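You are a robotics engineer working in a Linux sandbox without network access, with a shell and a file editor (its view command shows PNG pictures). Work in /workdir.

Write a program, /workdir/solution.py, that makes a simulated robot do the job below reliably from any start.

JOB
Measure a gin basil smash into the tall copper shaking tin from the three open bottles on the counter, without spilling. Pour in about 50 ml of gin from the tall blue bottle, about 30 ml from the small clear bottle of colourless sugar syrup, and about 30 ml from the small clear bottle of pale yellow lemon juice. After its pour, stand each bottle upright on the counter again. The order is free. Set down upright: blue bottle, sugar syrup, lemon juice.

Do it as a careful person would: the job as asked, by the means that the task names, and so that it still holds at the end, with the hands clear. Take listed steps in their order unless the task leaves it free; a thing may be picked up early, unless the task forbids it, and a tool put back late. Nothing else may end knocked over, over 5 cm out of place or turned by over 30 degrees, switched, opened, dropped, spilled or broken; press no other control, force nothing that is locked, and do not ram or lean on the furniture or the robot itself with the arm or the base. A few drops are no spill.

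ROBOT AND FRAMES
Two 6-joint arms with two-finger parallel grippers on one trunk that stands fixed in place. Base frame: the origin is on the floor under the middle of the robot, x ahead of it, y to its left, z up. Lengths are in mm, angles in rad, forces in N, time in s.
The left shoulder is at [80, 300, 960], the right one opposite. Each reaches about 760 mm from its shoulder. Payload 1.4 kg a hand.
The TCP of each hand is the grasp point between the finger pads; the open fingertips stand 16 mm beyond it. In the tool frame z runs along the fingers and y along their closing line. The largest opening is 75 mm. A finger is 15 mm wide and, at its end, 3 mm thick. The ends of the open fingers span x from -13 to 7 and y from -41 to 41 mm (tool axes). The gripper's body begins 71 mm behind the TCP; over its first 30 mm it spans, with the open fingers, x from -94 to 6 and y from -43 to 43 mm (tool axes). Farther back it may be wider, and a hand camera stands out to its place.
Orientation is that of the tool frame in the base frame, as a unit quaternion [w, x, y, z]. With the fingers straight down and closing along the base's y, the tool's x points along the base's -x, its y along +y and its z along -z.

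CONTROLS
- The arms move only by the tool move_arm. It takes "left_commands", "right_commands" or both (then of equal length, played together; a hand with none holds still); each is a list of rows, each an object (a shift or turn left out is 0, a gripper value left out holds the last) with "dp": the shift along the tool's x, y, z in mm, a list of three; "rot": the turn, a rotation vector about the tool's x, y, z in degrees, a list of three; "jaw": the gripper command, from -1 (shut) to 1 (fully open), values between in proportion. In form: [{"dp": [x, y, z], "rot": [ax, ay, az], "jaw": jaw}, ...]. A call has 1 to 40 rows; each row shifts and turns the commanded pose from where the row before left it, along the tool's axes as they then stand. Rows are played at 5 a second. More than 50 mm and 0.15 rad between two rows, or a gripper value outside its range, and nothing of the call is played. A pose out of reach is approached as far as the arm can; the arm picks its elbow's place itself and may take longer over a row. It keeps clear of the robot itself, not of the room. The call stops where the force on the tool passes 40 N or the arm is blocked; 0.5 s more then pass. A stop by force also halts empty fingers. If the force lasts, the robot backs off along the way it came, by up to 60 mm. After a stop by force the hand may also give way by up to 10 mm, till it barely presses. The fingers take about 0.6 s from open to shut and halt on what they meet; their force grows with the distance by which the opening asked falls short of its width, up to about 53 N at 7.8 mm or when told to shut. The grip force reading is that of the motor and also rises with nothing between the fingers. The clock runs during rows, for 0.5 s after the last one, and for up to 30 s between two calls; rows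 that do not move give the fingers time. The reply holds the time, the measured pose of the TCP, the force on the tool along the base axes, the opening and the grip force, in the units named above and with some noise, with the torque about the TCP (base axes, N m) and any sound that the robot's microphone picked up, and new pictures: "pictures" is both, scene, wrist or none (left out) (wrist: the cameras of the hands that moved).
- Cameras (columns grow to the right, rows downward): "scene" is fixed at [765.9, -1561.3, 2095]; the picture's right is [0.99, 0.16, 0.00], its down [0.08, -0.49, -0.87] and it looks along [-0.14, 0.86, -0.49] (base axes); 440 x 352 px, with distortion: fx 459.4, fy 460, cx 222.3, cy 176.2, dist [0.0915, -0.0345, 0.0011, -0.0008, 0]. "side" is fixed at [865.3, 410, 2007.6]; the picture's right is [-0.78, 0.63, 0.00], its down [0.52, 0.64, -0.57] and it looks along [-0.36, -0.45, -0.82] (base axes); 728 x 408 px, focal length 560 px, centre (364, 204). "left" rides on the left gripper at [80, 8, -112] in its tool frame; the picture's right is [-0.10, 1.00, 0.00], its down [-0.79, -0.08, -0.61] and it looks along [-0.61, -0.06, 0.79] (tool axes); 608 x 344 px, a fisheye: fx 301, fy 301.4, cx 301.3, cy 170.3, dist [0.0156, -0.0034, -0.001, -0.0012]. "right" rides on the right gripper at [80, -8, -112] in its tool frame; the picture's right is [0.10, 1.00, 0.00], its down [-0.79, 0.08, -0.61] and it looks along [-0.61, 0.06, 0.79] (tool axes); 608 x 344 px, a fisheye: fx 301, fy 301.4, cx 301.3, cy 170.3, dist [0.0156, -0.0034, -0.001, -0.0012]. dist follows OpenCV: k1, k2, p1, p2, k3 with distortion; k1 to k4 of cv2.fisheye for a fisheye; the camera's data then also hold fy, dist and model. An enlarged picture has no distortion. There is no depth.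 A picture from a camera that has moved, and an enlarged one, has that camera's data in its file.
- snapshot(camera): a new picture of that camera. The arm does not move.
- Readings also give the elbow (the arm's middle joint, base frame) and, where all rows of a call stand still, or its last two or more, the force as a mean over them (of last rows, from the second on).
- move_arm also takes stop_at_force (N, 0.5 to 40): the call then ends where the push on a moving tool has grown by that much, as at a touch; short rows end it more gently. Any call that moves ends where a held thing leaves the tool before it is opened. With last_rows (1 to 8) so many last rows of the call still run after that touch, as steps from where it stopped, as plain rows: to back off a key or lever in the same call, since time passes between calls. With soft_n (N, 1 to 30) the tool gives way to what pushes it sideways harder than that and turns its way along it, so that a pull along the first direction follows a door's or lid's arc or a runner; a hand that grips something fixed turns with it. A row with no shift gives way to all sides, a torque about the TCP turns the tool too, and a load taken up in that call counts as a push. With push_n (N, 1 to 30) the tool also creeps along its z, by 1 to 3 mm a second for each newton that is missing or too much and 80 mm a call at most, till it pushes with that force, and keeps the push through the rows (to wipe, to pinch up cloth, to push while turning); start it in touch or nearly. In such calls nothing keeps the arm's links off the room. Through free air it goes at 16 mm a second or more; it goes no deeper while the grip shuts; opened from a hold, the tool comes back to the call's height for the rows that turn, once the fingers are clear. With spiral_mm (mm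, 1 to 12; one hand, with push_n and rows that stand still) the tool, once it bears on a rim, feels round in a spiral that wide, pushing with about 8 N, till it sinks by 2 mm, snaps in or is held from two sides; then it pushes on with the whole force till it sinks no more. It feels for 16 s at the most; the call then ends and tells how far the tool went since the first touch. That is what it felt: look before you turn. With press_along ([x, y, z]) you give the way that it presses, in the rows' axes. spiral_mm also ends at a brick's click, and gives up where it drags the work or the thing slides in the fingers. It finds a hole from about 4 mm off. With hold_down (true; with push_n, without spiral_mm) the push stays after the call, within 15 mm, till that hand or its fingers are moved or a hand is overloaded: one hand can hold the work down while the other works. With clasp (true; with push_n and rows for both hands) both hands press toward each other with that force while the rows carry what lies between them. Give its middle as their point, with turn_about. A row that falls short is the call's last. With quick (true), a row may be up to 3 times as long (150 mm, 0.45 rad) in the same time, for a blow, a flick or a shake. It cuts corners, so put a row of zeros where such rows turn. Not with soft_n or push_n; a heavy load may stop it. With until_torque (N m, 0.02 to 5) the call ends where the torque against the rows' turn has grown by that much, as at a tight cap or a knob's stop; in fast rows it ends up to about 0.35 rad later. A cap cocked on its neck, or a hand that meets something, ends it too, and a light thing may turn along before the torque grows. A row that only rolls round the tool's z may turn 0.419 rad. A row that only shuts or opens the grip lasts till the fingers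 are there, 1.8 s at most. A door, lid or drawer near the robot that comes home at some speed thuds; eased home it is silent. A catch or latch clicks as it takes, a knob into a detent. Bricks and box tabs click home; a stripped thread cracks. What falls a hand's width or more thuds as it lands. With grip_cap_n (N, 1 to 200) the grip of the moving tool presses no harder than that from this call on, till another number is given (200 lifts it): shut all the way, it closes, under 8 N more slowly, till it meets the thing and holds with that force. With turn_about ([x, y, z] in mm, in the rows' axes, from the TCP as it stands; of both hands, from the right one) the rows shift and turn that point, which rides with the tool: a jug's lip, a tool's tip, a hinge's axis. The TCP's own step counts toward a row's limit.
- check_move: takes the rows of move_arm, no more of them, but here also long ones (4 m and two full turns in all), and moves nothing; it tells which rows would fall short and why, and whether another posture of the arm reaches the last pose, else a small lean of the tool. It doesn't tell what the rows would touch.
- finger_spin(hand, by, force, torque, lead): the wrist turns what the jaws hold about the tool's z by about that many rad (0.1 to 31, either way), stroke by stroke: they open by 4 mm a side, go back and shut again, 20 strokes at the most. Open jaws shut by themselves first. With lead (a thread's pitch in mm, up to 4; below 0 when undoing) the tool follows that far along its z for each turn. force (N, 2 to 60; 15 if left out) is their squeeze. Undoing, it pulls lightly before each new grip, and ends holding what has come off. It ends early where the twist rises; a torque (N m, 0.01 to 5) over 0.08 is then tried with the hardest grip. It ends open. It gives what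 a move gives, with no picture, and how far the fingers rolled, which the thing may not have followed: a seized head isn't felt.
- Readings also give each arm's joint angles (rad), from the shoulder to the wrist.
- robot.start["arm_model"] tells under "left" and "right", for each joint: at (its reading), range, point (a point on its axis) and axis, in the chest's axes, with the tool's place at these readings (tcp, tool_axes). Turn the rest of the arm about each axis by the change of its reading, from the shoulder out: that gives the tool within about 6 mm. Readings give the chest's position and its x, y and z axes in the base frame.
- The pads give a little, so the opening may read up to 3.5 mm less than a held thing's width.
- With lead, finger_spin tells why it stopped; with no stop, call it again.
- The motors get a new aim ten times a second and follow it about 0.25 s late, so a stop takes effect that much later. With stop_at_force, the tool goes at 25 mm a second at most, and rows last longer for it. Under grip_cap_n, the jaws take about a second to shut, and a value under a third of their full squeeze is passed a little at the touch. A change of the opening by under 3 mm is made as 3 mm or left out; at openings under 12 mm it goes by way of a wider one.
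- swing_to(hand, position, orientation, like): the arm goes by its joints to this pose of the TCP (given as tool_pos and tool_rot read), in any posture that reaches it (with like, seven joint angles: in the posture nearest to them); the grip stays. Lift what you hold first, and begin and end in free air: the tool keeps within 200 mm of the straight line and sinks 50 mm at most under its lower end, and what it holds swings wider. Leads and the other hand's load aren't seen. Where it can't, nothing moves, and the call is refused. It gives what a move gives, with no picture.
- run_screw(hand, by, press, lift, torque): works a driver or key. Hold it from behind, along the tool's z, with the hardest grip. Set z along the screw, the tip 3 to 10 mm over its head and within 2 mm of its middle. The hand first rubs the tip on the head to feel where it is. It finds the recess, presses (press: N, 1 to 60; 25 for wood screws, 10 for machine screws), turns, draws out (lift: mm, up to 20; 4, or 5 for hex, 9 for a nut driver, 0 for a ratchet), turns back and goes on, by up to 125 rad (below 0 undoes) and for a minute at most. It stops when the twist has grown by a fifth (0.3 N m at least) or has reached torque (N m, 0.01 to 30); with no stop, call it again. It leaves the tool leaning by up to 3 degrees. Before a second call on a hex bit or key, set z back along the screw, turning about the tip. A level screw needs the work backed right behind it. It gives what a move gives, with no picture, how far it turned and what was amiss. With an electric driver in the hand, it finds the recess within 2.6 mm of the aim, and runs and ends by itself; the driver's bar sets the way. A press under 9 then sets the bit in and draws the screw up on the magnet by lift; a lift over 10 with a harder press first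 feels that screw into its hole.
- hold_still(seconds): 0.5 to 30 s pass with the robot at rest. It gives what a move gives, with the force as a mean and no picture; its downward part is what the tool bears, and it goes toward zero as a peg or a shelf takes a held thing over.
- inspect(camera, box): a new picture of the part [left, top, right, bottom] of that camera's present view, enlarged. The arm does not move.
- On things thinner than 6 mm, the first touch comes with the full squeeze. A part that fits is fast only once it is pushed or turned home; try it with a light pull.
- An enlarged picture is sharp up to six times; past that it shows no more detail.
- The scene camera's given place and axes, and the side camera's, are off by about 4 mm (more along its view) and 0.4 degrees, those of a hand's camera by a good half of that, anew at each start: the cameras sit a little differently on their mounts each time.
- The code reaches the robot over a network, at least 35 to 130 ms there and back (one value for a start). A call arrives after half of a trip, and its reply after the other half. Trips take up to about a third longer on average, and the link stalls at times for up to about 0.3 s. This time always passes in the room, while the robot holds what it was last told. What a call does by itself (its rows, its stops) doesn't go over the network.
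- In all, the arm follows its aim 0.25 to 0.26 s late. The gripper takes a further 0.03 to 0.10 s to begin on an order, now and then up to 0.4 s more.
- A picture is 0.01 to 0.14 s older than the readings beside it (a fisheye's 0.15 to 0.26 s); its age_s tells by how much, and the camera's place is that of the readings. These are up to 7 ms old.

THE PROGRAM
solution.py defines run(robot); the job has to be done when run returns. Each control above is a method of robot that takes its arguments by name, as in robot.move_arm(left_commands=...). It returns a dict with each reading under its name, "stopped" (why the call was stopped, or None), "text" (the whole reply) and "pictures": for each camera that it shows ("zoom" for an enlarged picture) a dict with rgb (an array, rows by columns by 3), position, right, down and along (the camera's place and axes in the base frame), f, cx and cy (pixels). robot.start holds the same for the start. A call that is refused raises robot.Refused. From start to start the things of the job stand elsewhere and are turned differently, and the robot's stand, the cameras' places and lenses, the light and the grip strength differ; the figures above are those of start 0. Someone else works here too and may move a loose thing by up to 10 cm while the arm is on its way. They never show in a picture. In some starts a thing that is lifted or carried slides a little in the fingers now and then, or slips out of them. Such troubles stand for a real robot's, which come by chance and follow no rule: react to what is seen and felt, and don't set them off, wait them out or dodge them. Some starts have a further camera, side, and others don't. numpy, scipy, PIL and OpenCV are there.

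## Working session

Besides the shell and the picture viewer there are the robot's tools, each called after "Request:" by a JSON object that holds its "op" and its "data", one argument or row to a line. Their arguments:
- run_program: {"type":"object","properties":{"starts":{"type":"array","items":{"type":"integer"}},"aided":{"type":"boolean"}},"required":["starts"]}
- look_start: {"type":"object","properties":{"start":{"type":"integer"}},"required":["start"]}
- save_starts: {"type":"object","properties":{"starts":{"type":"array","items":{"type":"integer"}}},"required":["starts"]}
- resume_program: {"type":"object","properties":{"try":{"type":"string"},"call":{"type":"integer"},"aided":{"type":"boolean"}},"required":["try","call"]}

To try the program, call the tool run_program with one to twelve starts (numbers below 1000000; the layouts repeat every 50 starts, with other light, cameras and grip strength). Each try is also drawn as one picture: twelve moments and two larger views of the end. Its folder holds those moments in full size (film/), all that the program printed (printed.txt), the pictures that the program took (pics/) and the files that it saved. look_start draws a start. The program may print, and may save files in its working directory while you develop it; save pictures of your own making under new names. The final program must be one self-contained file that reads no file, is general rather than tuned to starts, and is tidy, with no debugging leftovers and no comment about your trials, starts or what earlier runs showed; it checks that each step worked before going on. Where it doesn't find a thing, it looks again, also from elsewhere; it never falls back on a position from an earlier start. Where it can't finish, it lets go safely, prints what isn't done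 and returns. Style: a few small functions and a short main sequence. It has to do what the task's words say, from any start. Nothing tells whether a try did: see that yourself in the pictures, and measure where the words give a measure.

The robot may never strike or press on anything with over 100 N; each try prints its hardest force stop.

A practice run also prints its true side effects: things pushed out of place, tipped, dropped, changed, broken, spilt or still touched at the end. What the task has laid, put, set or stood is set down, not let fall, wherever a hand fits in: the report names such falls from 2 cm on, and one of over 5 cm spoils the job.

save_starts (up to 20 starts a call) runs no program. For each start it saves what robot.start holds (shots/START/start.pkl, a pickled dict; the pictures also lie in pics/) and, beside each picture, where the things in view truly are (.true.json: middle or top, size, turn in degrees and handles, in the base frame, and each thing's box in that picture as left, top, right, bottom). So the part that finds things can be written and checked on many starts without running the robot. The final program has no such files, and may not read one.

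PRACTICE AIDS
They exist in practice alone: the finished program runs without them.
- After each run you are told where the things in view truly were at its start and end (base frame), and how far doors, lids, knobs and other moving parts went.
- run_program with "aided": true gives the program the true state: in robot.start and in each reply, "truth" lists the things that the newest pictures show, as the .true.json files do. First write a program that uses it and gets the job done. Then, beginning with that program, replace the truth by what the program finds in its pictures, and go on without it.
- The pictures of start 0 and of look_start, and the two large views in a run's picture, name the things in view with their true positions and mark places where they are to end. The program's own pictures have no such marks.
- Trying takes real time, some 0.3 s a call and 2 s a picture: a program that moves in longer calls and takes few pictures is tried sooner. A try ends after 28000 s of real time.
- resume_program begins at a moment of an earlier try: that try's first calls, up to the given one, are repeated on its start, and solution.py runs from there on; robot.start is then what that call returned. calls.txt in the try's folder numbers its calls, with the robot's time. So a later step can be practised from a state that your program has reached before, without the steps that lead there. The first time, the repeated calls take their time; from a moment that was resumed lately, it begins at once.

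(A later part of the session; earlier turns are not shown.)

```bash
cd /workdir && ls && ls src && cat mk.sh && cat src/a_geo.py src/b_plan.py
```

```text
__pycache__
dev.py
ev.pkl
fake.py
grid.py
lay.py
lib.py
mk.sh
mont.py
pics
reg.pkl
runs
shots
solution.py
src
src_v1
start0
t1.py
t2.py
t3.py
t4.py
t5.py
t6.py
t_plan.py
tab.py
tt.py
v
a_geo.py
b_plan.py
c_hand.py
d_cam.py
e_fit.py
f_find.py
g_level.py
h_steps.py
x_cal.py
x_collect.py
x_dev.py
x_main.py
x_pour.py
x_probe.py
x_t.py
cd /workdir/src; cat $(for n in "$@"; do echo $n.py; done) > ../solution.py
import contextlib

import cv2
import numpy as np
from numpy.linalg import inv
from scipy.sparse.csgraph import shortest_path
from scipy.spatial.transform import Rotation

UP = np.array([0.0, 0.0, 1.0])
COUNTER = 940.0                      # height of the counter top
CLUTTER = 150.0                      # height of the glassware at the back of the counter
SHOULDER = {"left": np.array([60.0, 300.0, 960.0]), "right": np.array([60.0, -300.0, 960.0])}

# Outlines as (radius, height), in mm.
SHAPE = {"gin": np.array([(27.5, 0), (32.5, 5), (32.5, 139), (14.6, 217), (13, 281)]),
         "syrup": np.array([(24.5, 0), (29, 5), (29, 84.5), (14.4, 142), (13.1, 197)]),
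         "lemon": np.array([(24.5, 0), (29, 5), (29, 102.5), (14.3, 145), (13.4, 197)]),
         "tin": np.array([(29, 0), (31, 3), (38.4, 110), (43.2, 175)])}
BORE = {"gin": (29.7, 7.7), "syrup": (26.5, 7.7), "lemon": (26.5, 7.7)}     # the liquid's radius, and the height of its floor
MASS = {"gin": 0.6, "syrup": 0.33, "lemon": 0.33}
DOSE = {"gin": 50.0, "syrup": 30.0, "lemon": 30.0}

# The arm: link lengths, the wrist's centre in the tool frame, joint limits and give (rad per N m).
UPPER, FORE, FORE_BEND, WRIST_LINK = 264.0, 252.2, 0.240, 74.0
WRIST = np.array([-44.0, 0.0, -166.4])
LOW = np.radians([-140, -78, 27, -74, 8, -112])
HIGH = np.radians([140, 112, 170, 84, 172, 112])
GIVE = 1 / np.array([80.0, 80.0, 70.0, 10.0, 10.0, 10.0])


# ---------------------------------------------------------------- poses and kinematics

def unit(v):
    return v / np.linalg.norm(v, axis=-1, keepdims=True)


def dot(a, b):
    return np.sum(a * b, axis=-1)


def vec(*parts):
    return np.stack(np.broadcast_arrays(*parts), axis=-1).astype(float)


def heading(angle):
    return vec(np.cos(angle), np.sin(angle), 0)


def bearing(v):
    return np.arctan2(v[..., 1], v[..., 0])


def pose(shift=(0, 0, 0), turn=(0, 0, 0)):
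    """4 x 4 poses from shifts and rotation vectors."""
    shift, turn = np.broadcast_arrays(np.asarray(shift, float), np.asarray(turn, float))
    T = np.zeros(shift.shape[:-1] + (4, 4))
    T[..., :3, :3] = Rotation.from_rotvec(turn.reshape(-1, 3).copy()).as_matrix().reshape(shift.shape + (3,))
    T[..., :3, 3], T[..., 3, 3] = shift, 1
    return T


def turn_of(T):
    return Rotation.from_matrix(T[..., :3, :3].reshape(-1, 3, 3)).as_rotvec().reshape(T.shape[:-2] + (3,))


def carry(T, points):
    """Points (n x 3) of the frames T in the frame that T is given in."""
    return points @ np.swapaxes(T[..., :3, :3], -1, -2) + T[..., None, :3, 3]


def between(A, B, n):
    """n evenly spaced poses after A, up to B."""
    s = np.linspace(0, 1, n + 1)[1:, None]
    T = A[..., None, :, :] @ pose(turn=s * turn_of(inv(A) @ B)[..., None, :])
    T[..., :3, 3] = (1 - s) * A[..., None, :3, 3] + s * B[..., None, :3, 3]
    return T


def sampled(stops, pace, rows):
    """Poses along straight lines through the stops, about pace mm apart."""
    steps = inv(stops[:-1]) @ stops[1:]
    lengths = np.maximum(np.linalg.norm(steps[:, :3, 3], axis=1), 280 * np.linalg.norm(turn_of(steps), axis=1))
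    return np.concatenate([between(A, B, max(rows, int(np.ceil(length / pace)))) for A, B, length in zip(stops, stops[1:], lengths)])


def joints_for(side, T):
    """Joint angles, elbow up, for tool poses; NaN where out of reach."""
    w = carry(T, WRIST[None])[..., 0, :] - SHOULDER[side]
    out, z = heading(bearing(w)), T[..., :3, 2]
    left = np.cross(UP, out)
    link = unit(z - left * dot(z, left)[..., None])
    axis = np.cross(left, link)
    p = w - WRIST_LINK * link - 20 * out
    far, rise = np.linalg.norm(p, axis=-1), np.arctan2(p[..., 2], dot(p, out))
    with np.errstate(invalid="ignore"):
        upper = rise + np.arccos((UPPER ** 2 + far ** 2 - FORE ** 2) / (2 * UPPER * far))
        fore = rise - np.arccos((FORE ** 2 + far ** 2 - UPPER ** 2) / (2 * FORE * far)) - FORE_BEND
    return vec(bearing(w), np.pi / 2 - upper, upper - fore, fore - np.arctan2(link[..., 2], dot(link, out)),
               np.arccos(dot(z, left)), np.arctan2(-dot(T[..., :3, 1], axis), dot(T[..., :3, 0], axis)))


def arm_at(side, q):
    """The tool's pose, and a point and the axis of each joint, at joint angles q."""
    out = heading(q[..., 0])
    left = np.cross(UP, out)
    def sloping(a):
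        return np.cos(a)[..., None] * out - np.sin(a)[..., None] * UP
    slope = q[..., 1] + q[..., 2] - np.pi / 2
    top = SHOULDER[side] + 20 * out
    elbow = top + UPPER * sloping(q[..., 1] - np.pi / 2)
    end, link = elbow + FORE * sloping(slope - FORE_BEND), sloping(slope + q[..., 3])
    wrist, axis = end + WRIST_LINK * link, np.cross(left, link)
    z = np.sin(q[..., 4, None]) * link + np.cos(q[..., 4, None]) * left
    T = pose(wrist)
    T[..., :3, :3] = np.stack([axis, np.cross(z, axis), z], axis=-1)
    T = T @ pose(turn=vec(0, 0, q[..., 5])) @ pose(-WRIST)
    points = np.stack([top - 20 * out, top, elbow, end, wrist, wrist], axis=-2)
    return T, points, np.stack([UP + 0 * out, left, left, left, axis, z], axis=-2)


def sag(side, q):
    """How far each joint gives under one kilogram between the fingers."""
    T, points, axes = arm_at(side, q)
    lever = (T[..., None, :3, 3] - points) / 1000
    return GIVE * dot(axes, np.cross(lever, -9.81 * UP))


# ---------------------------------------------------------------- planning

def grip_pose(height, pitch):
    """A bottle's frame (origin at its foot, z up its axis, x away from the hand) in the tool frame."""
    return pose(turn=[0, -np.radians(90 + pitch), 0]) @ pose([-3, 0, -height])


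GRIP = {"gin": grip_pose(94, 19), "syrup": grip_pose(56, 23), "lemon": grip_pose(56, 23)}
LOOKING = grip_pose(78, 23)          # like a grip, but farther from the counter


def lookouts(side, shift=0.0):
    """Two poses from which a hand's camera sees the counter; the hand rests at the last."""
    sign = np.sign(SHOULDER[side][1])
    return [standing(vec(x, sign * y, COUNTER + z), sign * yaw, grip_pose(68, pitch))
            for x, y, z, yaw, pitch in [(237, 206 + shift, 175, -0.5, 45), (285, 362 + shift, 100, -0.6, 38)]]


def hand_balls(gap):
    """Spheres (x, y, z, radius) round the hand and its camera, in the tool frame."""
    finger = [(-3, 0, 8, 8), (-10, 0, -15, 15), (-20, 3, -42, 21), (-10, 9, -72, 21), (-45, 9, -72, 21), (-79, 6, -73, 18)]
    body = [(-44, 0, -88, 30), (-44, 0, -125, 33), (-44, 0, -166, 38), (30, 0, -112, 12), (55, 0, -112, 14), (80, 0, -112, 17)]
    return np.array([(x, s * (y + gap / 2), z, r) for x, y, z, r in finger for s in (-1, 1)] + body)


def bottle_balls(name, grip):
    shape = SHAPE[name]
    heights = np.linspace(shape[:, 0].max() - 8, shape[-1, 1] - 8, 7)
    return np.c_[carry(grip, vec(0, 0, heights)), np.interp(heights, shape[:, 1], shape[:, 0]) + 2]


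def clearance(side, T, balls, places, floor=None):
    """Least distance of arm, hand and load from the things at places; far below zero if out of reach."""
    q = joints_for(side, T)
    reachable = np.all((q > LOW) & (q < HIGH), axis=-1)
    links = arm_at(side, np.nan_to_num(q))[1]
    arm = np.array([(0, 0, 0, 1, 0, 0), (0, 0, 0.25, 0.75, 0, 0), (0, 0, 0.5, 0.5, 0, 0), (0, 0, 0.75, 0.25, 0, 0)]) @ links
    points = np.concatenate([carry(T, balls[:, :3]), arm], axis=-2) - COUNTER * UP
    radii = np.r_[balls[:, 3], 48, 40, 40, 40]
    free = np.full(points.shape[:-1], 500.0)
    for name, place in places.items():
        shape = SHAPE[name]
        away = np.linalg.norm(points[..., :2] - place[:2], axis=-1)
        columns = [(44, 175)] if name == "tin" else [(shape[2, 0], shape[2, 1] + 15), ((shape[2, 0] + shape[3, 0]) / 2, shape[3, 1] - 10), shape[4]]
        for radius, top in columns:
            free = np.minimum(free, np.hypot(np.maximum(away - radius, 0), np.maximum(points[..., 2] - top, 0)))
    if floor is not None:
        free = np.minimum(free, np.hypot(np.maximum(floor - points[..., 0], 0), np.maximum(points[..., 2] - CLUTTER, 0)) + 20)
    return np.where(reachable, (free - radii).min(axis=-1), -1000.0)


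def without(places, name):
    return {k: v for k, v in places.items() if k != name}


def standing(place, yaw, grip):
    """The tool's pose that holds a bottle upright at place."""
    return pose(place, vec(0, 0, yaw)) @ inv(grip)


def plan_reach(side, name, places, grip, avoid=np.inf):
    """The direction from which the open hand best reaches a bottle's place, and the room it has."""
    swerve = np.radians(np.arange(-55, 56, 5))
    yaw = bearing(places[name] - SHOULDER[side]) + swerve
    line = places[name] - heading(yaw)[:, None] * np.linspace(-4, 100, 5)[:, None]
    room = clearance(side, standing(line, yaw[:, None], grip), hand_balls(75), without(places, name)).min(axis=-1)
    best = np.argmax(np.minimum(room, 45) - 12 * swerve ** 2 - 30 * np.maximum(1 - np.abs(yaw - avoid) / 0.9, 0))
    return yaw[best], room[best]


def tilted(name, grip, lip, yaw, toward, tilt):
    """The tool's pose that tilts a bottle toward a bearing, with the middle of its mouth at lip."""
    return pose(lip, np.cross(UP, heading(toward)) * np.asarray(tilt)[..., None]) @ standing(-SHAPE[name][-1, 1] * UP, yaw, grip)


def gauging(upright):
    """Two poses that lean a held bottle toward the camera and to either side, to show its level."""
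    return [upright @ pose(turn=[0, -0.22, 0]) @ pose(WRIST, angle * UP) @ pose(-WRIST) for angle in (-0.3, 0.3)]


def plan_pour(side, name, places, grip):
    """The best way to pour into the tin: (lip, yaw, toward), the upright pose before it, and the room it has."""
    tin = places["tin"]
    swerve, way, rise, short = (a.ravel() for a in np.meshgrid(
        np.radians(np.arange(-50, 51, 10)), np.radians([-105, -90, -75, 75, 90, 105]), [45, 55, 65, 80, 95], [10, 20]))
    yaw = bearing(tin - SHOULDER[side]) + swerve
    lip = tin + (175 + rise[:, None]) * UP - short[:, None] * heading(yaw + way)
    steps = np.stack([tilted(name, grip, lip, yaw, yaw + way, np.radians(t)) for t in (70, 84, 98)], axis=1)
    out = bearing(steps[:, 1, :3, 3] - SHOULDER[side])
    ready = standing(SHOULDER[side] + 420 * heading(out) + (110 + rise[:, None]) * UP, out + 0.35 * np.sign(yaw - out), grip)
    path = np.concatenate([np.stack([*gauging(ready), pose(-30 * UP) @ ready], axis=1), between(ready, steps[:, 0], 5), steps[:, 1:]], axis=1)
    balls = np.r_[hand_balls(2 * SHAPE[name][2, 0]), bottle_balls(name, grip)]
    room = clearance(side, path, balls, without(places, name), floor=tin[0] + 50).min(axis=-1)
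    best = np.argmax(np.minimum(room, 25) - 0.25 * rise - 0.4 * short - 25 * np.abs(np.cos(way)) - 3 * swerve ** 2)
    return (lip[best], yaw[best], yaw[best] + way[best]), ready[best], room[best]


def plan_route(side, start, end, balls, places, grip):
    """Poses to pass through from start to end, by way of upright poses in front of the shoulder."""
    radius, yaw, lift = (a.ravel() for a in np.meshgrid([250, 340, 440], np.radians(np.arange(-50, 51, 20)), [50, 215]))
    spots = SHOULDER[side] * [1, 1, 0] + radius[:, None] * heading(yaw) + (COUNTER + lift[:, None]) * UP
    stops = np.concatenate([[start, end], standing(spots, yaw, grip)])
    a, b = np.triu_indices(len(stops), 1)
    paths = between(stops[a], stops[b], 8)[:, :-1]
    room = clearance(side, paths, balls, places, floor=600)
    cost = np.zeros((len(stops), len(stops)))
    cost[a, b] = 80 + np.linalg.norm(stops[a, :3, 3] - stops[b, :3, 3], axis=1) + (np.maximum(45 - room, 0) ** 2).sum(axis=1)
    previous = shortest_path(cost, directed=False, indices=1, return_predecessors=True)[1]
    route = [previous[0]]
    while route[-1] != 1:
        route.append(previous[route[-1]])
    return stops[route]
```

```bash
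cd /workdir && cat src/c_hand.py src/d_cam.py src/e_fit.py src/f_find.py
```

```text
# ---------------------------------------------------------------- moving a hand

class Trouble(Exception):
    """A step did not work."""


def skewed(T, error):
    """Tool poses rolled, pitched and raised by the three parts of error."""
    out = pose(turn=error[1] * unit(np.cross(UP, T[..., :3, 2]))) @ T @ pose(turn=error[0] * UP)
    out[..., :3, 3] = T[..., :3, 3] + error[2] * UP
    return out


class Hand:
    """One arm. Its goal is the true pose wanted; its command allows for sag, friction and the readings' error."""

    def __init__(self, robot, side):
        self.robot, self.side, self.reply = robot, side, robot.start
        self.goal = self.command = self.reading()
        self.load, self.trim, self.error = 0.0, np.zeros(6), np.zeros(3)
        self.lens = carried(robot.start["pictures"][side], inv(self.reading()))
        self.grip = None        # the held bottle's frame in the tool frame

    def reading(self):
        w, x, y, z = self.reply[self.side + "_tool_rot"]
        return pose(self.reply[self.side + "_tool_pos"], Rotation.from_quat([x, y, z, w]).as_rotvec())

    def measured(self):
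        return skewed(self.reading(), self.error)

    def holds(self):
        return 45 < self.reply[self.side + "_finger_gap"] < 70

    def joints(self, poses):
        return joints_for(self.side, skewed(poses, -self.error))

    def check(self, reply):
        """After a stop, take up the pose at which the tool has come to rest, and report the stop."""
        self.reply = reply
        note(self.reply)  # dev
        if reply["stopped"] or "out of reach" in reply["text"]:
            self.reply = self.robot.hold_still(seconds=1)
            self.load, self.goal, self.command = self.load * self.holds(), self.measured(), self.reading()
            with contextlib.suppress(Trouble):
                self.swing(self.goal, checked=False)
            raise Trouble(reply["stopped"] or "the arm fell short")

    def swing(self, T, checked=True):
        """Go to a pose by the joints."""
        q = self.joints(T)
        if np.isnan(q).any():
            raise Trouble("a pose is out of reach")
        command = arm_at(self.side, q - self.load * sag(self.side, q))[0]
        try:
            self.reply = self.robot.swing_to(hand=self.side, position=command[:3, 3].tolist(), like=self.reply[self.side + "_joint angles"],
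                                             orientation=np.roll(Rotation.from_matrix(command[:3, :3]).as_quat(), 1).tolist())
        except self.robot.Refused as refusal:
            raise Trouble(str(refusal)) from None
        self.goal, self.command, self.trim = T, command, np.zeros(6)
        if checked:
            self.check(self.reply)

    def play(self, commands, jaw=None):
        steps = inv(np.concatenate([[self.command], commands[:-1]])) @ commands
        rows = [{"dp": s[:3, 3].tolist(), "rot": np.degrees(turn_of(s)).tolist()} for s in steps]
        if jaw is not None:
            rows[0]["jaw"] = jaw
        for first in range(0, len(rows), 40):
            self.check(self.robot.move_arm(**{self.side + "_commands": rows[first:first + 40]}))
        self.command = commands[-1]

    def follow(self, poses, load=None, trim=0.0):
        """One row for each pose, while the load and the trim change evenly to their new values."""
        q = self.joints(np.asarray(poses))
        if np.isnan(q).any():
            raise Trouble("a pose is out of reach")
        load = self.load if load is None else load
        s = np.linspace(0, 1, len(q) + 1)[1:, None]
        q = q - (self.load + s * (load - self.load)) * sag(self.side, q) + self.trim + s * (trim - self.trim)
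        self.goal, self.load, self.trim = poses[-1], load, trim + np.zeros(6)
        self.play(arm_at(self.side, q)[0])

    def go(self, *stops, pace=22.0, rows=2, **options):
        """Move in straight lines through the stops, by about pace mm a row."""
        self.follow(sampled([self.goal, *stops], pace, rows), **options)

    def settle(self, within=1.5, tries=3):
        """Press on against the joints' friction till the tool is at its goal."""
        for _ in range(tries):
            if np.linalg.norm((self.measured() - self.goal)[:3, 3]) > within:
                lag = np.nan_to_num(self.joints(self.goal) - self.joints(self.measured()))
                self.go(self.goal, trim=np.clip(self.trim + lag, -0.06, 0.06))

    def set_jaw(self, jaw):
        self.play(np.array([self.command] * 4), jaw=jaw)

    def correct(self, seen):
        """Learn the readings' error from the pose at which a standing thing was seen; gives its true place."""
        in_tool = inv(self.measured()) @ seen
        self.goal = skewed(self.goal, -self.error)
        ahead = self.goal[:3, 2]
        axes = np.c_[ahead, unit(np.cross(UP, ahead))]
        self.error[:2] += np.linalg.solve(axes[:2], np.cross(seen[:3, 2], UP)[:2])
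        self.error[2] += COUNTER - (self.measured() @ in_tool)[2, 3]
        self.goal = skewed(self.goal, self.error)
        return (self.measured() @ in_tool)[:3, 3]

    def look(self, points=None):
        """A picture from this hand's camera, enlarged to the points if given, with the camera's pose corrected."""
        if points is None:
            picture = self.robot.snapshot(camera=self.side)["pictures"][self.side]
        else:
            picture = enlarge(self.robot, self.side, carried(self.lens, self.measured()), points)
        return carried(picture, self.measured() @ inv(self.reading()))


# ---------------------------------------------------------------- seeing

def view_of(picture):
    """A picture's camera pose: x to the picture's right, y down, z along the view."""
    T = pose(picture["position"])
    T[:3, :3] = np.column_stack([picture["right"], picture["down"], picture["along"]])
    return T


def project(picture, points):
    """Pixels of points in the base frame; the small lens terms beyond the first are left out."""
    p = (points - picture["position"]) @ view_of(picture)[:3, :3]
    off = np.maximum(np.hypot(p[..., 0], p[..., 1]), 1e-6)
    r = np.arctan2(off, p[..., 2]) if picture.get("model") == "fisheye" else off / np.maximum(p[..., 2], 1)
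    r = r * (1 + picture.get("dist", [0])[0] * np.minimum(r, 1.5) ** 2)
    return p[..., :2] * (picture["f"] * r / off)[..., None] + [picture["cx"], picture["cy"]]


def carried(picture, T):
    """The picture with its camera moved by T."""
    T = T @ view_of(picture)
    return dict(picture, right=T[:3, 0], down=T[:3, 1], along=T[:3, 2], position=T[:3, 3])


def enlarge(robot, camera, lens, points):
    """An enlarged picture of the part of a camera's view that holds the points."""
    pixels, size = project(lens, points), lens["rgb"].shape[1::-1]
    low, high = np.clip(pixels.min(axis=0), 0, size).astype(int), np.clip(pixels.max(axis=0), 0, size).astype(int)
    if min(high - low) < 10:
        raise Trouble("the place is out of the camera's view")
    return robot.inspect(camera=camera, box=low.tolist() + high.tolist())["pictures"]["zoom"]


def box_round(T, radius, low, high):
    return carry(T, vec(*np.meshgrid([-radius, radius], [-radius, radius], [low, (low + high) / 2, high])).reshape(-1, 3))


def circle(radius, height, angles):
    return vec(radius * np.cos(angles), radius * np.sin(angles), height)


def outline(name, eye, place, count=20):
    """Points on the outline of a thing that stands at place, and its direction there, for eyes (n x 3)."""
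    shape, eye = SHAPE[name], eye - place
    h = np.tile(np.linspace(8, shape[-1, 1] - 4, count), 2)
    r = np.interp(h, shape[:, 1], shape[:, 0])
    slope = (np.interp(h + 2, shape[:, 1], shape[:, 0]) - np.interp(h - 2, shape[:, 1], shape[:, 0])) / 4
    facing, away, above = bearing(eye)[:, None], np.hypot(eye[:, :1], eye[:, 1:2]), eye[:, 2:]
    round_ = facing + np.repeat([1, -1], count) * np.arccos(np.clip((r + slope * (above - h)) / away, -1, 1))
    points, directions = [circle(r, h, round_)], [circle(slope, 1, round_)]
    near, far = facing + np.linspace(-1, 1, 8), facing + np.linspace(-1, 1, 8) + np.pi
    rings = [(shape[0], near), (shape[-1], np.where(above > shape[-1, 1], far, near)[:, 1:-1])]
    for ring, angles in rings + [(BORE[name], near) if name in BORE else (shape[-1], near)]:
        points.append(circle(*ring, angles))
        directions.append(heading(angles + np.pi / 2))
    return np.concatenate(points, axis=1) + place, np.concatenate(directions, axis=1)


def edge_maps(picture, length):
    """How clearly each pixel lies on a straight edge of that length, for each of 16 directions."""
    image = np.log(picture["rgb"].astype(np.float32) + 25) @ np.float32([[0.33, 0.5, 0.25], [0.33, -0.5, 0.25], [0.33, 0, -0.5]])
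    image = cv2.GaussianBlur(image, (0, 0), 0.5 + length / 14)
    gx, gy = cv2.Sobel(image, -1, 1, 0), cv2.Sobel(image, -1, 0, 1)
    power = (gx ** 2 + gy ** 2).sum(axis=2)
    scale = np.sqrt(cv2.GaussianBlur(power, (0, 0), 1.5) + 2 * np.median(power) + 1e-4)[..., None]
    u, v = np.meshgrid(*[np.arange(-int(2 * length), int(2 * length) + 1)] * 2)
    maps = []
    for a in np.arange(16) * np.pi / 16:
        c, s = float(np.cos(a)), float(np.sin(a))
        kernel = np.exp(-((u * c + v * s) / length) ** 2 / 2 - (v * c - u * s) ** 2)
        maps.append(np.linalg.norm(cv2.filter2D((gy * c - gx * s) / scale, -1, kernel / kernel.sum()), axis=2))
    return np.array(maps)


def widen(maps, reach):
    """The maps with each edge spread over reach pixels, less what any direction would score there."""
    if reach >= 1:
        disc = cv2.getStructuringElement(cv2.MORPH_ELLIPSE, (2 * int(reach) + 1,) * 2)
        maps = np.array([cv2.dilate(m, disc) for m in maps])
    maps = maps - np.median(maps[::2], axis=0)
    maps[:, [0, -1]] = maps[:, :, [0, -1]] = 0
    return maps


def trace(picture, things, T):
    """The pixels of the outlines of things (name: place) in the frames T, and their directions there."""
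    eye = carry(inv(T), np.array([picture["position"]]))[:, 0]
    points, directions = np.concatenate([outline(name, eye, place) for name, place in things.items()], axis=2)
    pixels = project(picture, carry(T, points))
    return pixels, unit(project(picture, carry(T, points + directions)) - pixels)


def edge_score(maps, pixels, directions):
    turn = np.rint(bearing(directions) * len(maps) / np.pi).astype(int) % len(maps)
    u, v = np.moveaxis(np.clip(np.rint(pixels), 0, np.array(maps.shape[:0:-1]) - 1).astype(int), -1, 0)
    return maps[turn, v, u].mean(axis=-1)


def fit(picture, things, guess, pivot, bounds, count=10000, maps=None):
    """The pose at which a thing's outline fits a picture best, and how well. It differs from the guess by
    shifts along and turns (degrees) about the pivot's axes, within the bounds."""
    zoom = picture["f"] / np.linalg.norm(guess[:3, 3] + 80 * guess[:3, 2] - picture["position"])
    if maps is None:
        maps = edge_maps(picture, np.clip(3.5 * zoom, 3, 10))
    def moved(x):
        return pivot @ pose(x[:, :3] * bounds[:3], np.radians(x[:, 3:] * bounds[3:])) @ inv(pivot) @ guess
    pixels, directions = trace(picture, things, moved(np.r_[np.zeros((1, 6)), 0.01 * np.eye(6)]))
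    across = dot(pixels[1:] - pixels[0], directions[0, :, ::-1] * [1, -1]) / (0.01 * zoom)
    rng = np.random.default_rng(0)
    tries = rng.uniform(-1, 1, (count, 6))
    for reach in (2.5, 1.6, 1.0, 0.7, 0.45, 0.3, 0.15, 0.07, 0.03):
        scores = edge_score(widen(maps, reach * zoom), *trace(picture, things, moved(tries))) - 0.02 * dot(tries, tries)
        kept = tries[np.argsort(-scores)[:int(20 + 100 * reach)]]
        spread = inv(across @ across.T / across.shape[1] / (0.4 * reach + 0.03) ** 2 + 9 * np.eye(6))
        steps = rng.multivariate_normal(np.zeros(6), spread, 2000)
        tries = np.r_[kept, np.clip(kept[rng.integers(len(kept), size=2000)] + steps, -1, 1)]
    return moved(kept[:1])[0], scores.max()


def fit_standing(picture, name, place, doubt, **options):
    """The pose of a thing that stands within doubt of place, as a hand's camera sees it."""
    facing = vec(0, 0, bearing(place - picture["position"]))
    return fit(picture, {name: 0}, pose(place, facing), pose(picture["position"], facing), np.array([doubt, doubt, 14, 7, 9, 0]), **options)


# ---------------------------------------------------------------- finding the things

GRID = vec(*np.meshgrid(np.arange(330, 860, 4), np.arange(-420, 420, 4)), COUNTER).reshape(-1, 3)
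TINTED = {"gin": (0, 281), "tin": (30, 175), "lemon": (0, 55)}      # the heights between which a thing has its colour


def tints(picture):
    """How much each pixel has the colour of the gin bottle, of copper and of lemon juice."""
    colour = cv2.GaussianBlur(np.log(picture["rgb"].astype(np.float32) + 10), (0, 0), 1)
    red, yellow = [c - np.median(c) for c in np.moveaxis(-np.diff(colour, axis=2), 2, 0)]
    tint = {"gin": -red, "tin": red - np.abs(yellow - 0.6 * red) / 2, "lemon": np.minimum(yellow - 1.5 * np.abs(red), 1.2 - yellow)}
    return {name: np.clip(t / 0.3 - 0.2, 0, 1) for name, t in tint.items()}


def tint_score(picture, name, pixels):
    """How well the thing's colour fills these outlines, and no more; where gin or tin hide it, half counts."""
    tint, heights = tints(picture), outline(name, np.array([[1000, 0, 1000]]), 0)[0][0, :, 2]
    pixels = pixels[:, (heights >= TINTED[name][0]) & (heights <= TINTED[name][1])].astype(np.float32)
    centre = pixels.mean(axis=1, keepdims=True)
    def mean(image, scale):
        return cv2.remap(image, centre + scale * (pixels - centre), None, cv2.INTER_NEAREST).mean(axis=1)
    filled = np.maximum(tint[name], np.maximum(tint["gin"], tint["tin"]) / 2)
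    return (mean(filled, 0.45) + mean(filled, 0.85)) / 2 - mean(tint[name], 1.3)


def covered(picture, places):
    """The pixels that the things at places fill."""
    mask = np.zeros(picture["rgb"].shape[:2], np.uint8)
    for name, place in places.items():
        rings = [circle(r + 5, h, np.linspace(0, 6, 22)) + place for r, h in SHAPE[name]]
        for pair in zip(rings, rings[1:]):
            cv2.fillConvexPoly(mask, cv2.convexHull(project(picture, np.concatenate(pair)).astype(np.int32)), 1)
    return mask > 0


def evidence(picture, name, known):
    """For each place of the grid, how well a picture shows the thing there, apart from the known things."""
    pixels, directions = trace(picture, {name: 0}, pose(GRID))
    edges = edge_score(np.where(covered(picture, known), 0.15, widen(edge_maps(picture, 3), 1)), pixels, directions)
    return edges, tint_score(picture, name if name in TINTED else "lemon", pixels)
```

```bash
cd /workdir && cat src/g_level.py src/h_steps.py src/x_dev.py src/x_cal.py; cat lib.py t_plan.py t6.py
```

```text
# ---------------------------------------------------------------- reading a held bottle

LEVELS = np.arange(14, 125, 0.2)


def level_scores(picture, name, up):
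    """How clearly a picture (in the bottle's frame) shows the liquid's edge at each level."""
    ring = circle(BORE[name][0], 0, bearing(picture["position"]) + np.linspace(-1.2, 1.2, 72))
    points = ring + (LEVELS[:, None, None] - (ring @ up / up[2])[:, None]) * UP
    strip = cv2.remap(np.log(picture["rgb"].astype(np.float32) + 25), project(picture, points).astype(np.float32), None, cv2.INTER_LINEAR)
    step = np.gradient(cv2.GaussianBlur(strip, (0, 0), 0.7, sigmaY=2), axis=0)
    along = np.linalg.norm(cv2.blur(step, (11, 1)), axis=2)
    return (along / np.sqrt(cv2.blur((step ** 2).sum(axis=2), (11, 21)) + 2e-5)).mean(axis=1)


def held_picture(hand, name):
    """A picture of the held bottle, in the tool frame."""
    return carried(hand.look(box_round(hand.measured() @ GRIP[name], 32, 0, 190)), inv(hand.measured()))


def fit_held(pictures, name, grip):
    """The held bottle's frame in the tool frame."""
    pivot = GRIP[name] @ pose(inv(GRIP[name])[:3, 3])
    maps = np.mean([edge_maps(picture, 10) for picture in pictures], axis=0)
    return fit(pictures[0], {name: 0}, grip, pivot, np.array([8, 3, 26, 2, 12, 0]), maps=maps)


def read_level(hand, name, upright):
    pictures, ups = [], []
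    for T in gauging(upright):
        hand.swing(T)
        hand.reply = hand.robot.hold_still(seconds=2)
        pictures.append(held_picture(hand, name))
        ups.append(hand.measured()[2, :3])
    grip, score = fit_held(pictures, name, hand.grip)
    scores = np.array([sum(level_scores(carried(picture, inv(grip)), name, up @ grip[:3, :3] + [0, lean, 0]) for picture, up in zip(pictures, ups))
                       for lean in np.linspace(-0.07, 0.07, 9)]) / 2
    level = LEVELS[scores.max(axis=0).argmax()]
    LOG.append(dict(tag='level', name=name, side=hand.side, pictures=pictures, ups=ups, grip=grip, level=level, t=hand.reply['t'], tool=hand.measured()))  # dev
    print('  level %.1f score %.2f/%.2f lean %d fit %.2f' % (level, scores.max(), scores[:, np.abs(LEVELS - level) > 3].max(), scores.max(axis=1).argmax() - 4, score), (inv(GRIP[name]) @ grip @ pose(inv(GRIP[name])[:3, 3]))[:3, 3] - inv(GRIP[name])[:3, 3], np.degrees(turn_of(inv(GRIP[name]) @ grip)))  # dev
    return level, grip


# ---------------------------------------------------------------- the steps

def travel(hand, end, places, name=None):
    """Move to a pose round the things on the counter, with the named bottle in the hand or with none."""
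    balls = hand_balls(75) if name is None else np.r_[hand_balls(60), bottle_balls(name, hand.grip)]
    hand.go(*plan_route(hand.side, hand.goal, end, balls, without(places, name), GRIP[name or "syrup"]))


def look_at(hand, name, places):
    """Find a standing bottle exactly, from close by."""
    picture = hand.look(box_round(pose(places[name]), 50, -25, SHAPE[name][-1, 1] + 10))
    seen, score = fit_standing(picture, name, places[name], 25)
    keep('stand', picture, name=name, B=seen, place=places[name], tool=hand.measured()); old = places[name]  # dev
    if score < 0.25:
        raise Trouble("the bottle is not standing where it was")
    places[name] = hand.correct(seen)
    print('  look', name, hand.side, round(float(score), 2), places[name] - old, np.degrees(hand.error[:2]), round(hand.error[2], 1))  # dev


def pick(hand, name, places, yaw):
    grip = GRIP[name]
    travel(hand, standing(places[name] - 125 * heading(yaw), yaw, LOOKING), places)
    look_at(hand, name, places)
    hand.go(standing(places[name] - 45 * heading(yaw), yaw, grip))
    hand.settle()
    guess = pose(places[name], yaw * UP)
    picture = hand.look(box_round(guess, 40, -10, 190))
    seen, score = fit(picture, {name: 0}, guess, guess @ pose(70 * UP), np.array([5, 10, 5, 2, 2, 0]), 4000)
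    keep('near', picture, name=name, B=seen, guess=guess, tool=hand.measured())  # dev
    places[name] = np.r_[(seen @ pose(70 * UP))[:2, 3], COUNTER]
    hand.go(standing(places[name], yaw, grip), pace=10, trim=hand.trim)
    hand.settle()
    hand.set_jaw(-1)
    if not hand.holds():
        raise Trouble("the fingers closed on nothing")
    hand.grip = grip
    hand.go(pose(50 * UP) @ hand.goal, load=MASS[name], rows=8)


def put(hand, name, places, yaw):
    travel(hand, standing(places[name] + 40 * UP, yaw, hand.grip), places, name)
    picture = held_picture(hand, name)  # dev
    LOG.append(dict(tag='hover', name=name, side=hand.side, pictures=[picture], grip=hand.grip))  # dev
    hand.go(standing(places[name], yaw, hand.grip), load=0, rows=12)
    hand.set_jaw(1)
    hand.grip = None
    hand.go(pose(-60 * heading(yaw)) @ hand.goal, standing(places[name] - 125 * heading(yaw), yaw, LOOKING), pace=15)
    look_at(hand, name, places)


def retained(name, tilts):
    """How many ml stay in a bottle at these tilts."""
    shape, (bore, floor) = SHAPE[name], BORE[name]
    heights = np.arange(floor, shape[-1, 1])
    r = np.interp(heights, shape[:, 1], shape[:, 0]) - shape[2, 0] + bore
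    c = np.clip((r[-1] - (shape[-1, 1] - heights) / np.tan(tilts)[:, None]) / r, -1, 1)
    return (r ** 2 * (np.arccos(c) - c * np.sqrt(1 - c ** 2))).sum(axis=1) / 1000


def tilt_for(name, volume, amount):
    """The tilt at which one tip pours about that amount from a bottle that holds volume."""
    tilts = np.radians(np.arange(105, 60, -0.5))
    excess = (amount + np.sqrt(amount ** 2 + 4 * amount * SLUGGISH[name])) / 2
    return np.interp(volume - excess, retained(name, tilts), tilts)


SLUGGISH = {"gin": 150, "syrup": 60, "lemon": 60}


def tip(hand, name, way, ready, tilt):
    """Tip the bottle over the tin for a moment, and bring it upright again."""
    arc = tilted(name, hand.grip, *way, tilt - 0.35 * np.array([1, 0.75, 0.54, 0.36, 0.22, 0.11, 0.04, 0, 0, 0, 0, 0, 0, 0.15, 0.45, 0.8]))
    below = pose(-30 * UP) @ ready
    hand.swing(ready)
    hand.follow(np.concatenate([between(ready, arc[0], 11), arc[1:], between(arc[-1], below, 12), between(below, ready, 2)]))


def dose(hand, name, places):
    way, ready, room = plan_pour(hand.side, name, places, hand.grip)
    print('  lip', way[0] - places['tin'], np.degrees(way[2] - way[1]), round(room))  # dev
    travel(hand, ready, places, name)
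    area = np.pi * BORE[name][0] ** 2 / 1000
    volume = area * (read_level(hand, name, ready)[0] - BORE[name][1])
    goal, offset = volume - DOSE[name], np.radians(-1.5)
    for _ in range(8):
        rest = volume - goal
        if rest < 2:
            break
        tilt = tilt_for(name, volume, min(rest, max(8, rest / 2))) + offset
        lag, turn = tip(hand, name, way, ready, tilt)
        after = area * (read_level(hand, name, ready)[0] - BORE[name][1])
        print('  TIP', name, 'vol %.1f tilt %.2f offset %.2f want %.1f got %.1f' % (volume, np.degrees(tilt), np.degrees(offset), min(rest, max(8, rest / 2)), volume - after), lag, round(turn, 1))  # dev
        LOG.append(dict(tag='tip', name=name, tilt=tilt, lag=lag, turn=turn))  # dev
        offset = np.clip(tilt - tilt_for(name, volume, max(volume - after, 0.3)), -0.1, 0.12)
        volume = after


import pickle, time
np.set_printoptions(precision=1, suppress=True, linewidth=200)
NAMES={'gin':'gin bottle','syrup':'sugar syrup bottle','lemon':'lemon juice bottle','tin':'copper tin'}
TRUE = {}
LOG = []
def note(r):
    if r.get('stopped'): print('   note', r.get('t'), r['stopped'])
    extra = [l for l in r['text'].split('\n') if any(w in l for w in ('sound', 'thud', 'heard', 'short'))]
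    if extra: print('   note', r.get('t'), extra)
    for t in r.get('truth', []):
        for k, n in NAMES.items():
            if t['name'] == n:
                TRUE[k] = t
def true_places():
    return {k: np.array(t['centre'][:2] + [COUNTER]) for k, t in TRUE.items()}
def keep(tag, picture, **more):
    if picture is not None:
        LOG.append(dict(tag=tag, pic=picture, true=dict(TRUE), **more))
def dump():
    pickle.dump(LOG, open('log.pkl', 'wb'))
def run(robot):
    note(robot.start)
    hands = {s: Hand(robot, s) for s in SHOULDER}
    P = true_places(); rng = np.random.default_rng(2)
    try:
        for s, h in hands.items():
            h.set_jaw(-1)
            for k, T in enumerate(lookouts(s)):
                h.swing(T); keep('survey', robot.snapshot(camera=s)['pictures'][s], side=s, k=k, read=h.reading())
            h.set_jaw(1)
        name = 'gin'; grip = GRIP[name]
        plans = {s: min(plan_reach(s, name, P, grip)[1], plan_pour(s, name, P, grip)[2]) for s in hands}
        s = max(plans, key=plans.get); h = hands[s]
        yaw = plan_reach(s, name, P, grip)[0]
        pick(h, name, P, yaw)
        def rec():
            note(robot.snapshot(camera='scene'))
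            LOG.append(dict(tag='cal', side=s, read=h.reading(), command=h.command, true=TRUE[name], q=h.reply[s + '_joint angles']))
        rec()
        h.go(pose(150 * UP) @ h.goal)
        balls = np.r_[hand_balls(60), bottle_balls(name, grip)]
        n = 0
        while n < 14:
            b = bearing(P['tin'] - SHOULDER[s]) + rng.uniform(-.4, .4); y = b + rng.uniform(-.6, .6)
            T = standing(SHOULDER[s] + rng.uniform(400, 640) * heading(b) + rng.uniform(130, 220) * UP, y, grip)
            T = pose(T[:3, 3], np.radians(rng.choice([-65, 0, 65])) * heading(y)) @ pose(-T[:3, 3]) @ T
            q = np.linspace(h.joints(h.goal), h.joints(T), 8)
            if np.isnan(q).any() or clearance(s, arm_at(s, q)[0][2:], balls, without(P, name)).min() < 15: continue
            h.swing(T); h.reply = robot.hold_still(seconds=0.5); rec(); n += 1
    except Trouble as e:
        print('TROUBLE', e)
    finally:
        dump()
import pickle,glob,sys,cv2,numpy as np
from mont import mont
def src(*names):
    return ''.join(open('/workdir/src/'+n+'.py').read() for n in names)
def logs(pattern):
    for f in sorted(glob.glob('/workdir/runs/'+pattern+'/log.pkl'),key=lambda f:(f.split('/')[-2][:3],int(f.split('start')[1].split('/')[0]))):
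        yield f.split('/')[-2],pickle.load(open(f,'rb'))
def save(ims,nc,name='a',scale=1):
    M=mont(ims,nc)
    if scale!=1: M=cv2.resize(M,None,fx=scale,fy=scale,interpolation=cv2.INTER_AREA)
    cv2.imwrite(f'/workdir/v/{name}.png',M[...,::-1])
def draw(G,pic,name,T,col=(255,0,0),im=None,gamma=.6):
    if im is None: im=(255*(pic['rgb']/255.)**gamma).astype(np.uint8).copy()
    eye=G['carry'](np.linalg.inv(T),np.array([pic['position']]))
    p,d=G['outline'](name,eye,0,40)
    for u,v in G['project'](pic,G['carry'](T,p[0])):
        if abs(u)<5000 and abs(v)<5000: cv2.circle(im,(int(round(u)),int(round(v))),1,col,-1)
    return im
def truepose(G,e,name):
    c=np.array(e['true'][name]['centre'][:2]+[940.])
    return G['pose'](c,[0,0,G['bearing'](c-e['pic']['position'])])
np.set_printoptions(precision=1,suppress=True,linewidth=200)
def rectify(G,pic,T,top,k=4,w=45,gamma=.5,grid=True):
    """view on the silhouette surface: column = radius (signed) of the cylinder whose tangent this is"""
    eye=G['carry'](np.linalg.inv(T),np.array([pic['position']]))[0]
    r,h=np.meshgrid(np.arange(-w,w,1/k),np.arange(top+10,-15,-1/k))
    a=G['bearing'](eye)+np.arccos(r/np.hypot(*eye[:2]))*-1
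    P=G['carry'](T,G['circle'](r,h,a).reshape(-1,3)); px=G['project'](pic,P).reshape(r.shape+(2,)).astype(np.float32)
    im=cv2.remap(pic['rgb'],px[...,0],px[...,1],cv2.INTER_CUBIC); im=(255*(im/255.)**gamma).astype(np.uint8)
    if grid:
        for y in range(0,int(top)+10,10):
            v=int((top+10-y)*k); im[v,::6]=(255,255,0); cv2.putText(im,str(y),(0,v),0,.35,(255,255,0))
        for x in range(-40,41,10): im[::6,int((x+w)*k)]=(255,255,0)
    return im
from lib import *
exec(src('a_geo','b_plan'))
from lay import *
from multiprocessing import Pool
def one(s):
    P=layout(s); o=f'{s:2d} '
    for n in DOSE:
        o+=n[0].upper()+': '
        for h in ('left','right'):
            y,r=plan_reach(h,n,P,GRIP[n]); (lip,yaw,tw),rd,rp=plan_pour(h,n,P,GRIP[n])
            r2=plan_pour(h,n,{'tin':P['tin']},GRIP[n])[2]
            f=lambda x:'  -' if x<-500 else f'{min(x,99):3.0f}'
            o+=f'{h[0]} {f(r)} {f(rp)} {f(r2)} '+(f'(h{lip[2]-1115:.0f} w{np.degrees(tw-yaw):4.0f}) ' if rp>0 else ' '*12)
    return o
with Pool(2) as p: print('\n'.join(p.map(one,range(40))))
from lib import *
from scipy.optimize import least_squares
exec(src('a_geo','b_plan'))
for n,L in logs('033_start*'):
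    E=[e for e in L if e['tag']=='cal']
    if len(E)<6: continue
    s=E[0]['side']; Q=np.array([joints_for(s,e['read']) for e in E]); C=np.array([e['true']['centre'] for e in E]); TL=np.array([e['true']['tilt'] for e in E])
    Qc=np.array([joints_for(s,e['command']) for e in E])
    def model(x,mode):
        q=Q+np.radians(x[:6])
        if mode>=1: q=q+x[11]*.6*sag(s,Q)*[0,1,1,0,0,0]+x[12]*.6*sag(s,Q)*[0,0,0,1,1,1]
        B=arm_at(s,q)[0]@GRIP['gin']@pose([x[6],x[7],x[8]+98],np.radians([x[9],x[10],0]))
        return carry(B,np.array([[0,0,42.5]]))[:,0],np.degrees(np.arccos(B[:,2,2]))
    for mode in (0,1):
        def res(x):
            c,t=model(x,mode); return np.r_[(c-C).ravel(),(t-TL)*2*(TL>20),x[:6]/2,x[6:9]/[3,1,4],x[9:11]/[.5,2],x[11:]/.3]
        r=least_squares(res,np.zeros(13),loss='soft_l1',f_scale=2); c,t=model(r.x,mode)
        print(n,s,mode,'dq',r.x[:6],'inhand',r.x[6:11],'give',r.x[11:].round(2)*100,'rms',np.sqrt(((c-C)**2).mean(axis=0)))
    c0,t0=model(np.zeros(13),0)
    for i in range(len(E)): print('   ',np.degrees(Q[i]).round(0),'raw',C[i]-c0[i],'%.1f'%(TL[i]-t0[i]),'res',C[i]-c[i],'%.1f'%(TL[i]-t[i]),TL[i])
```

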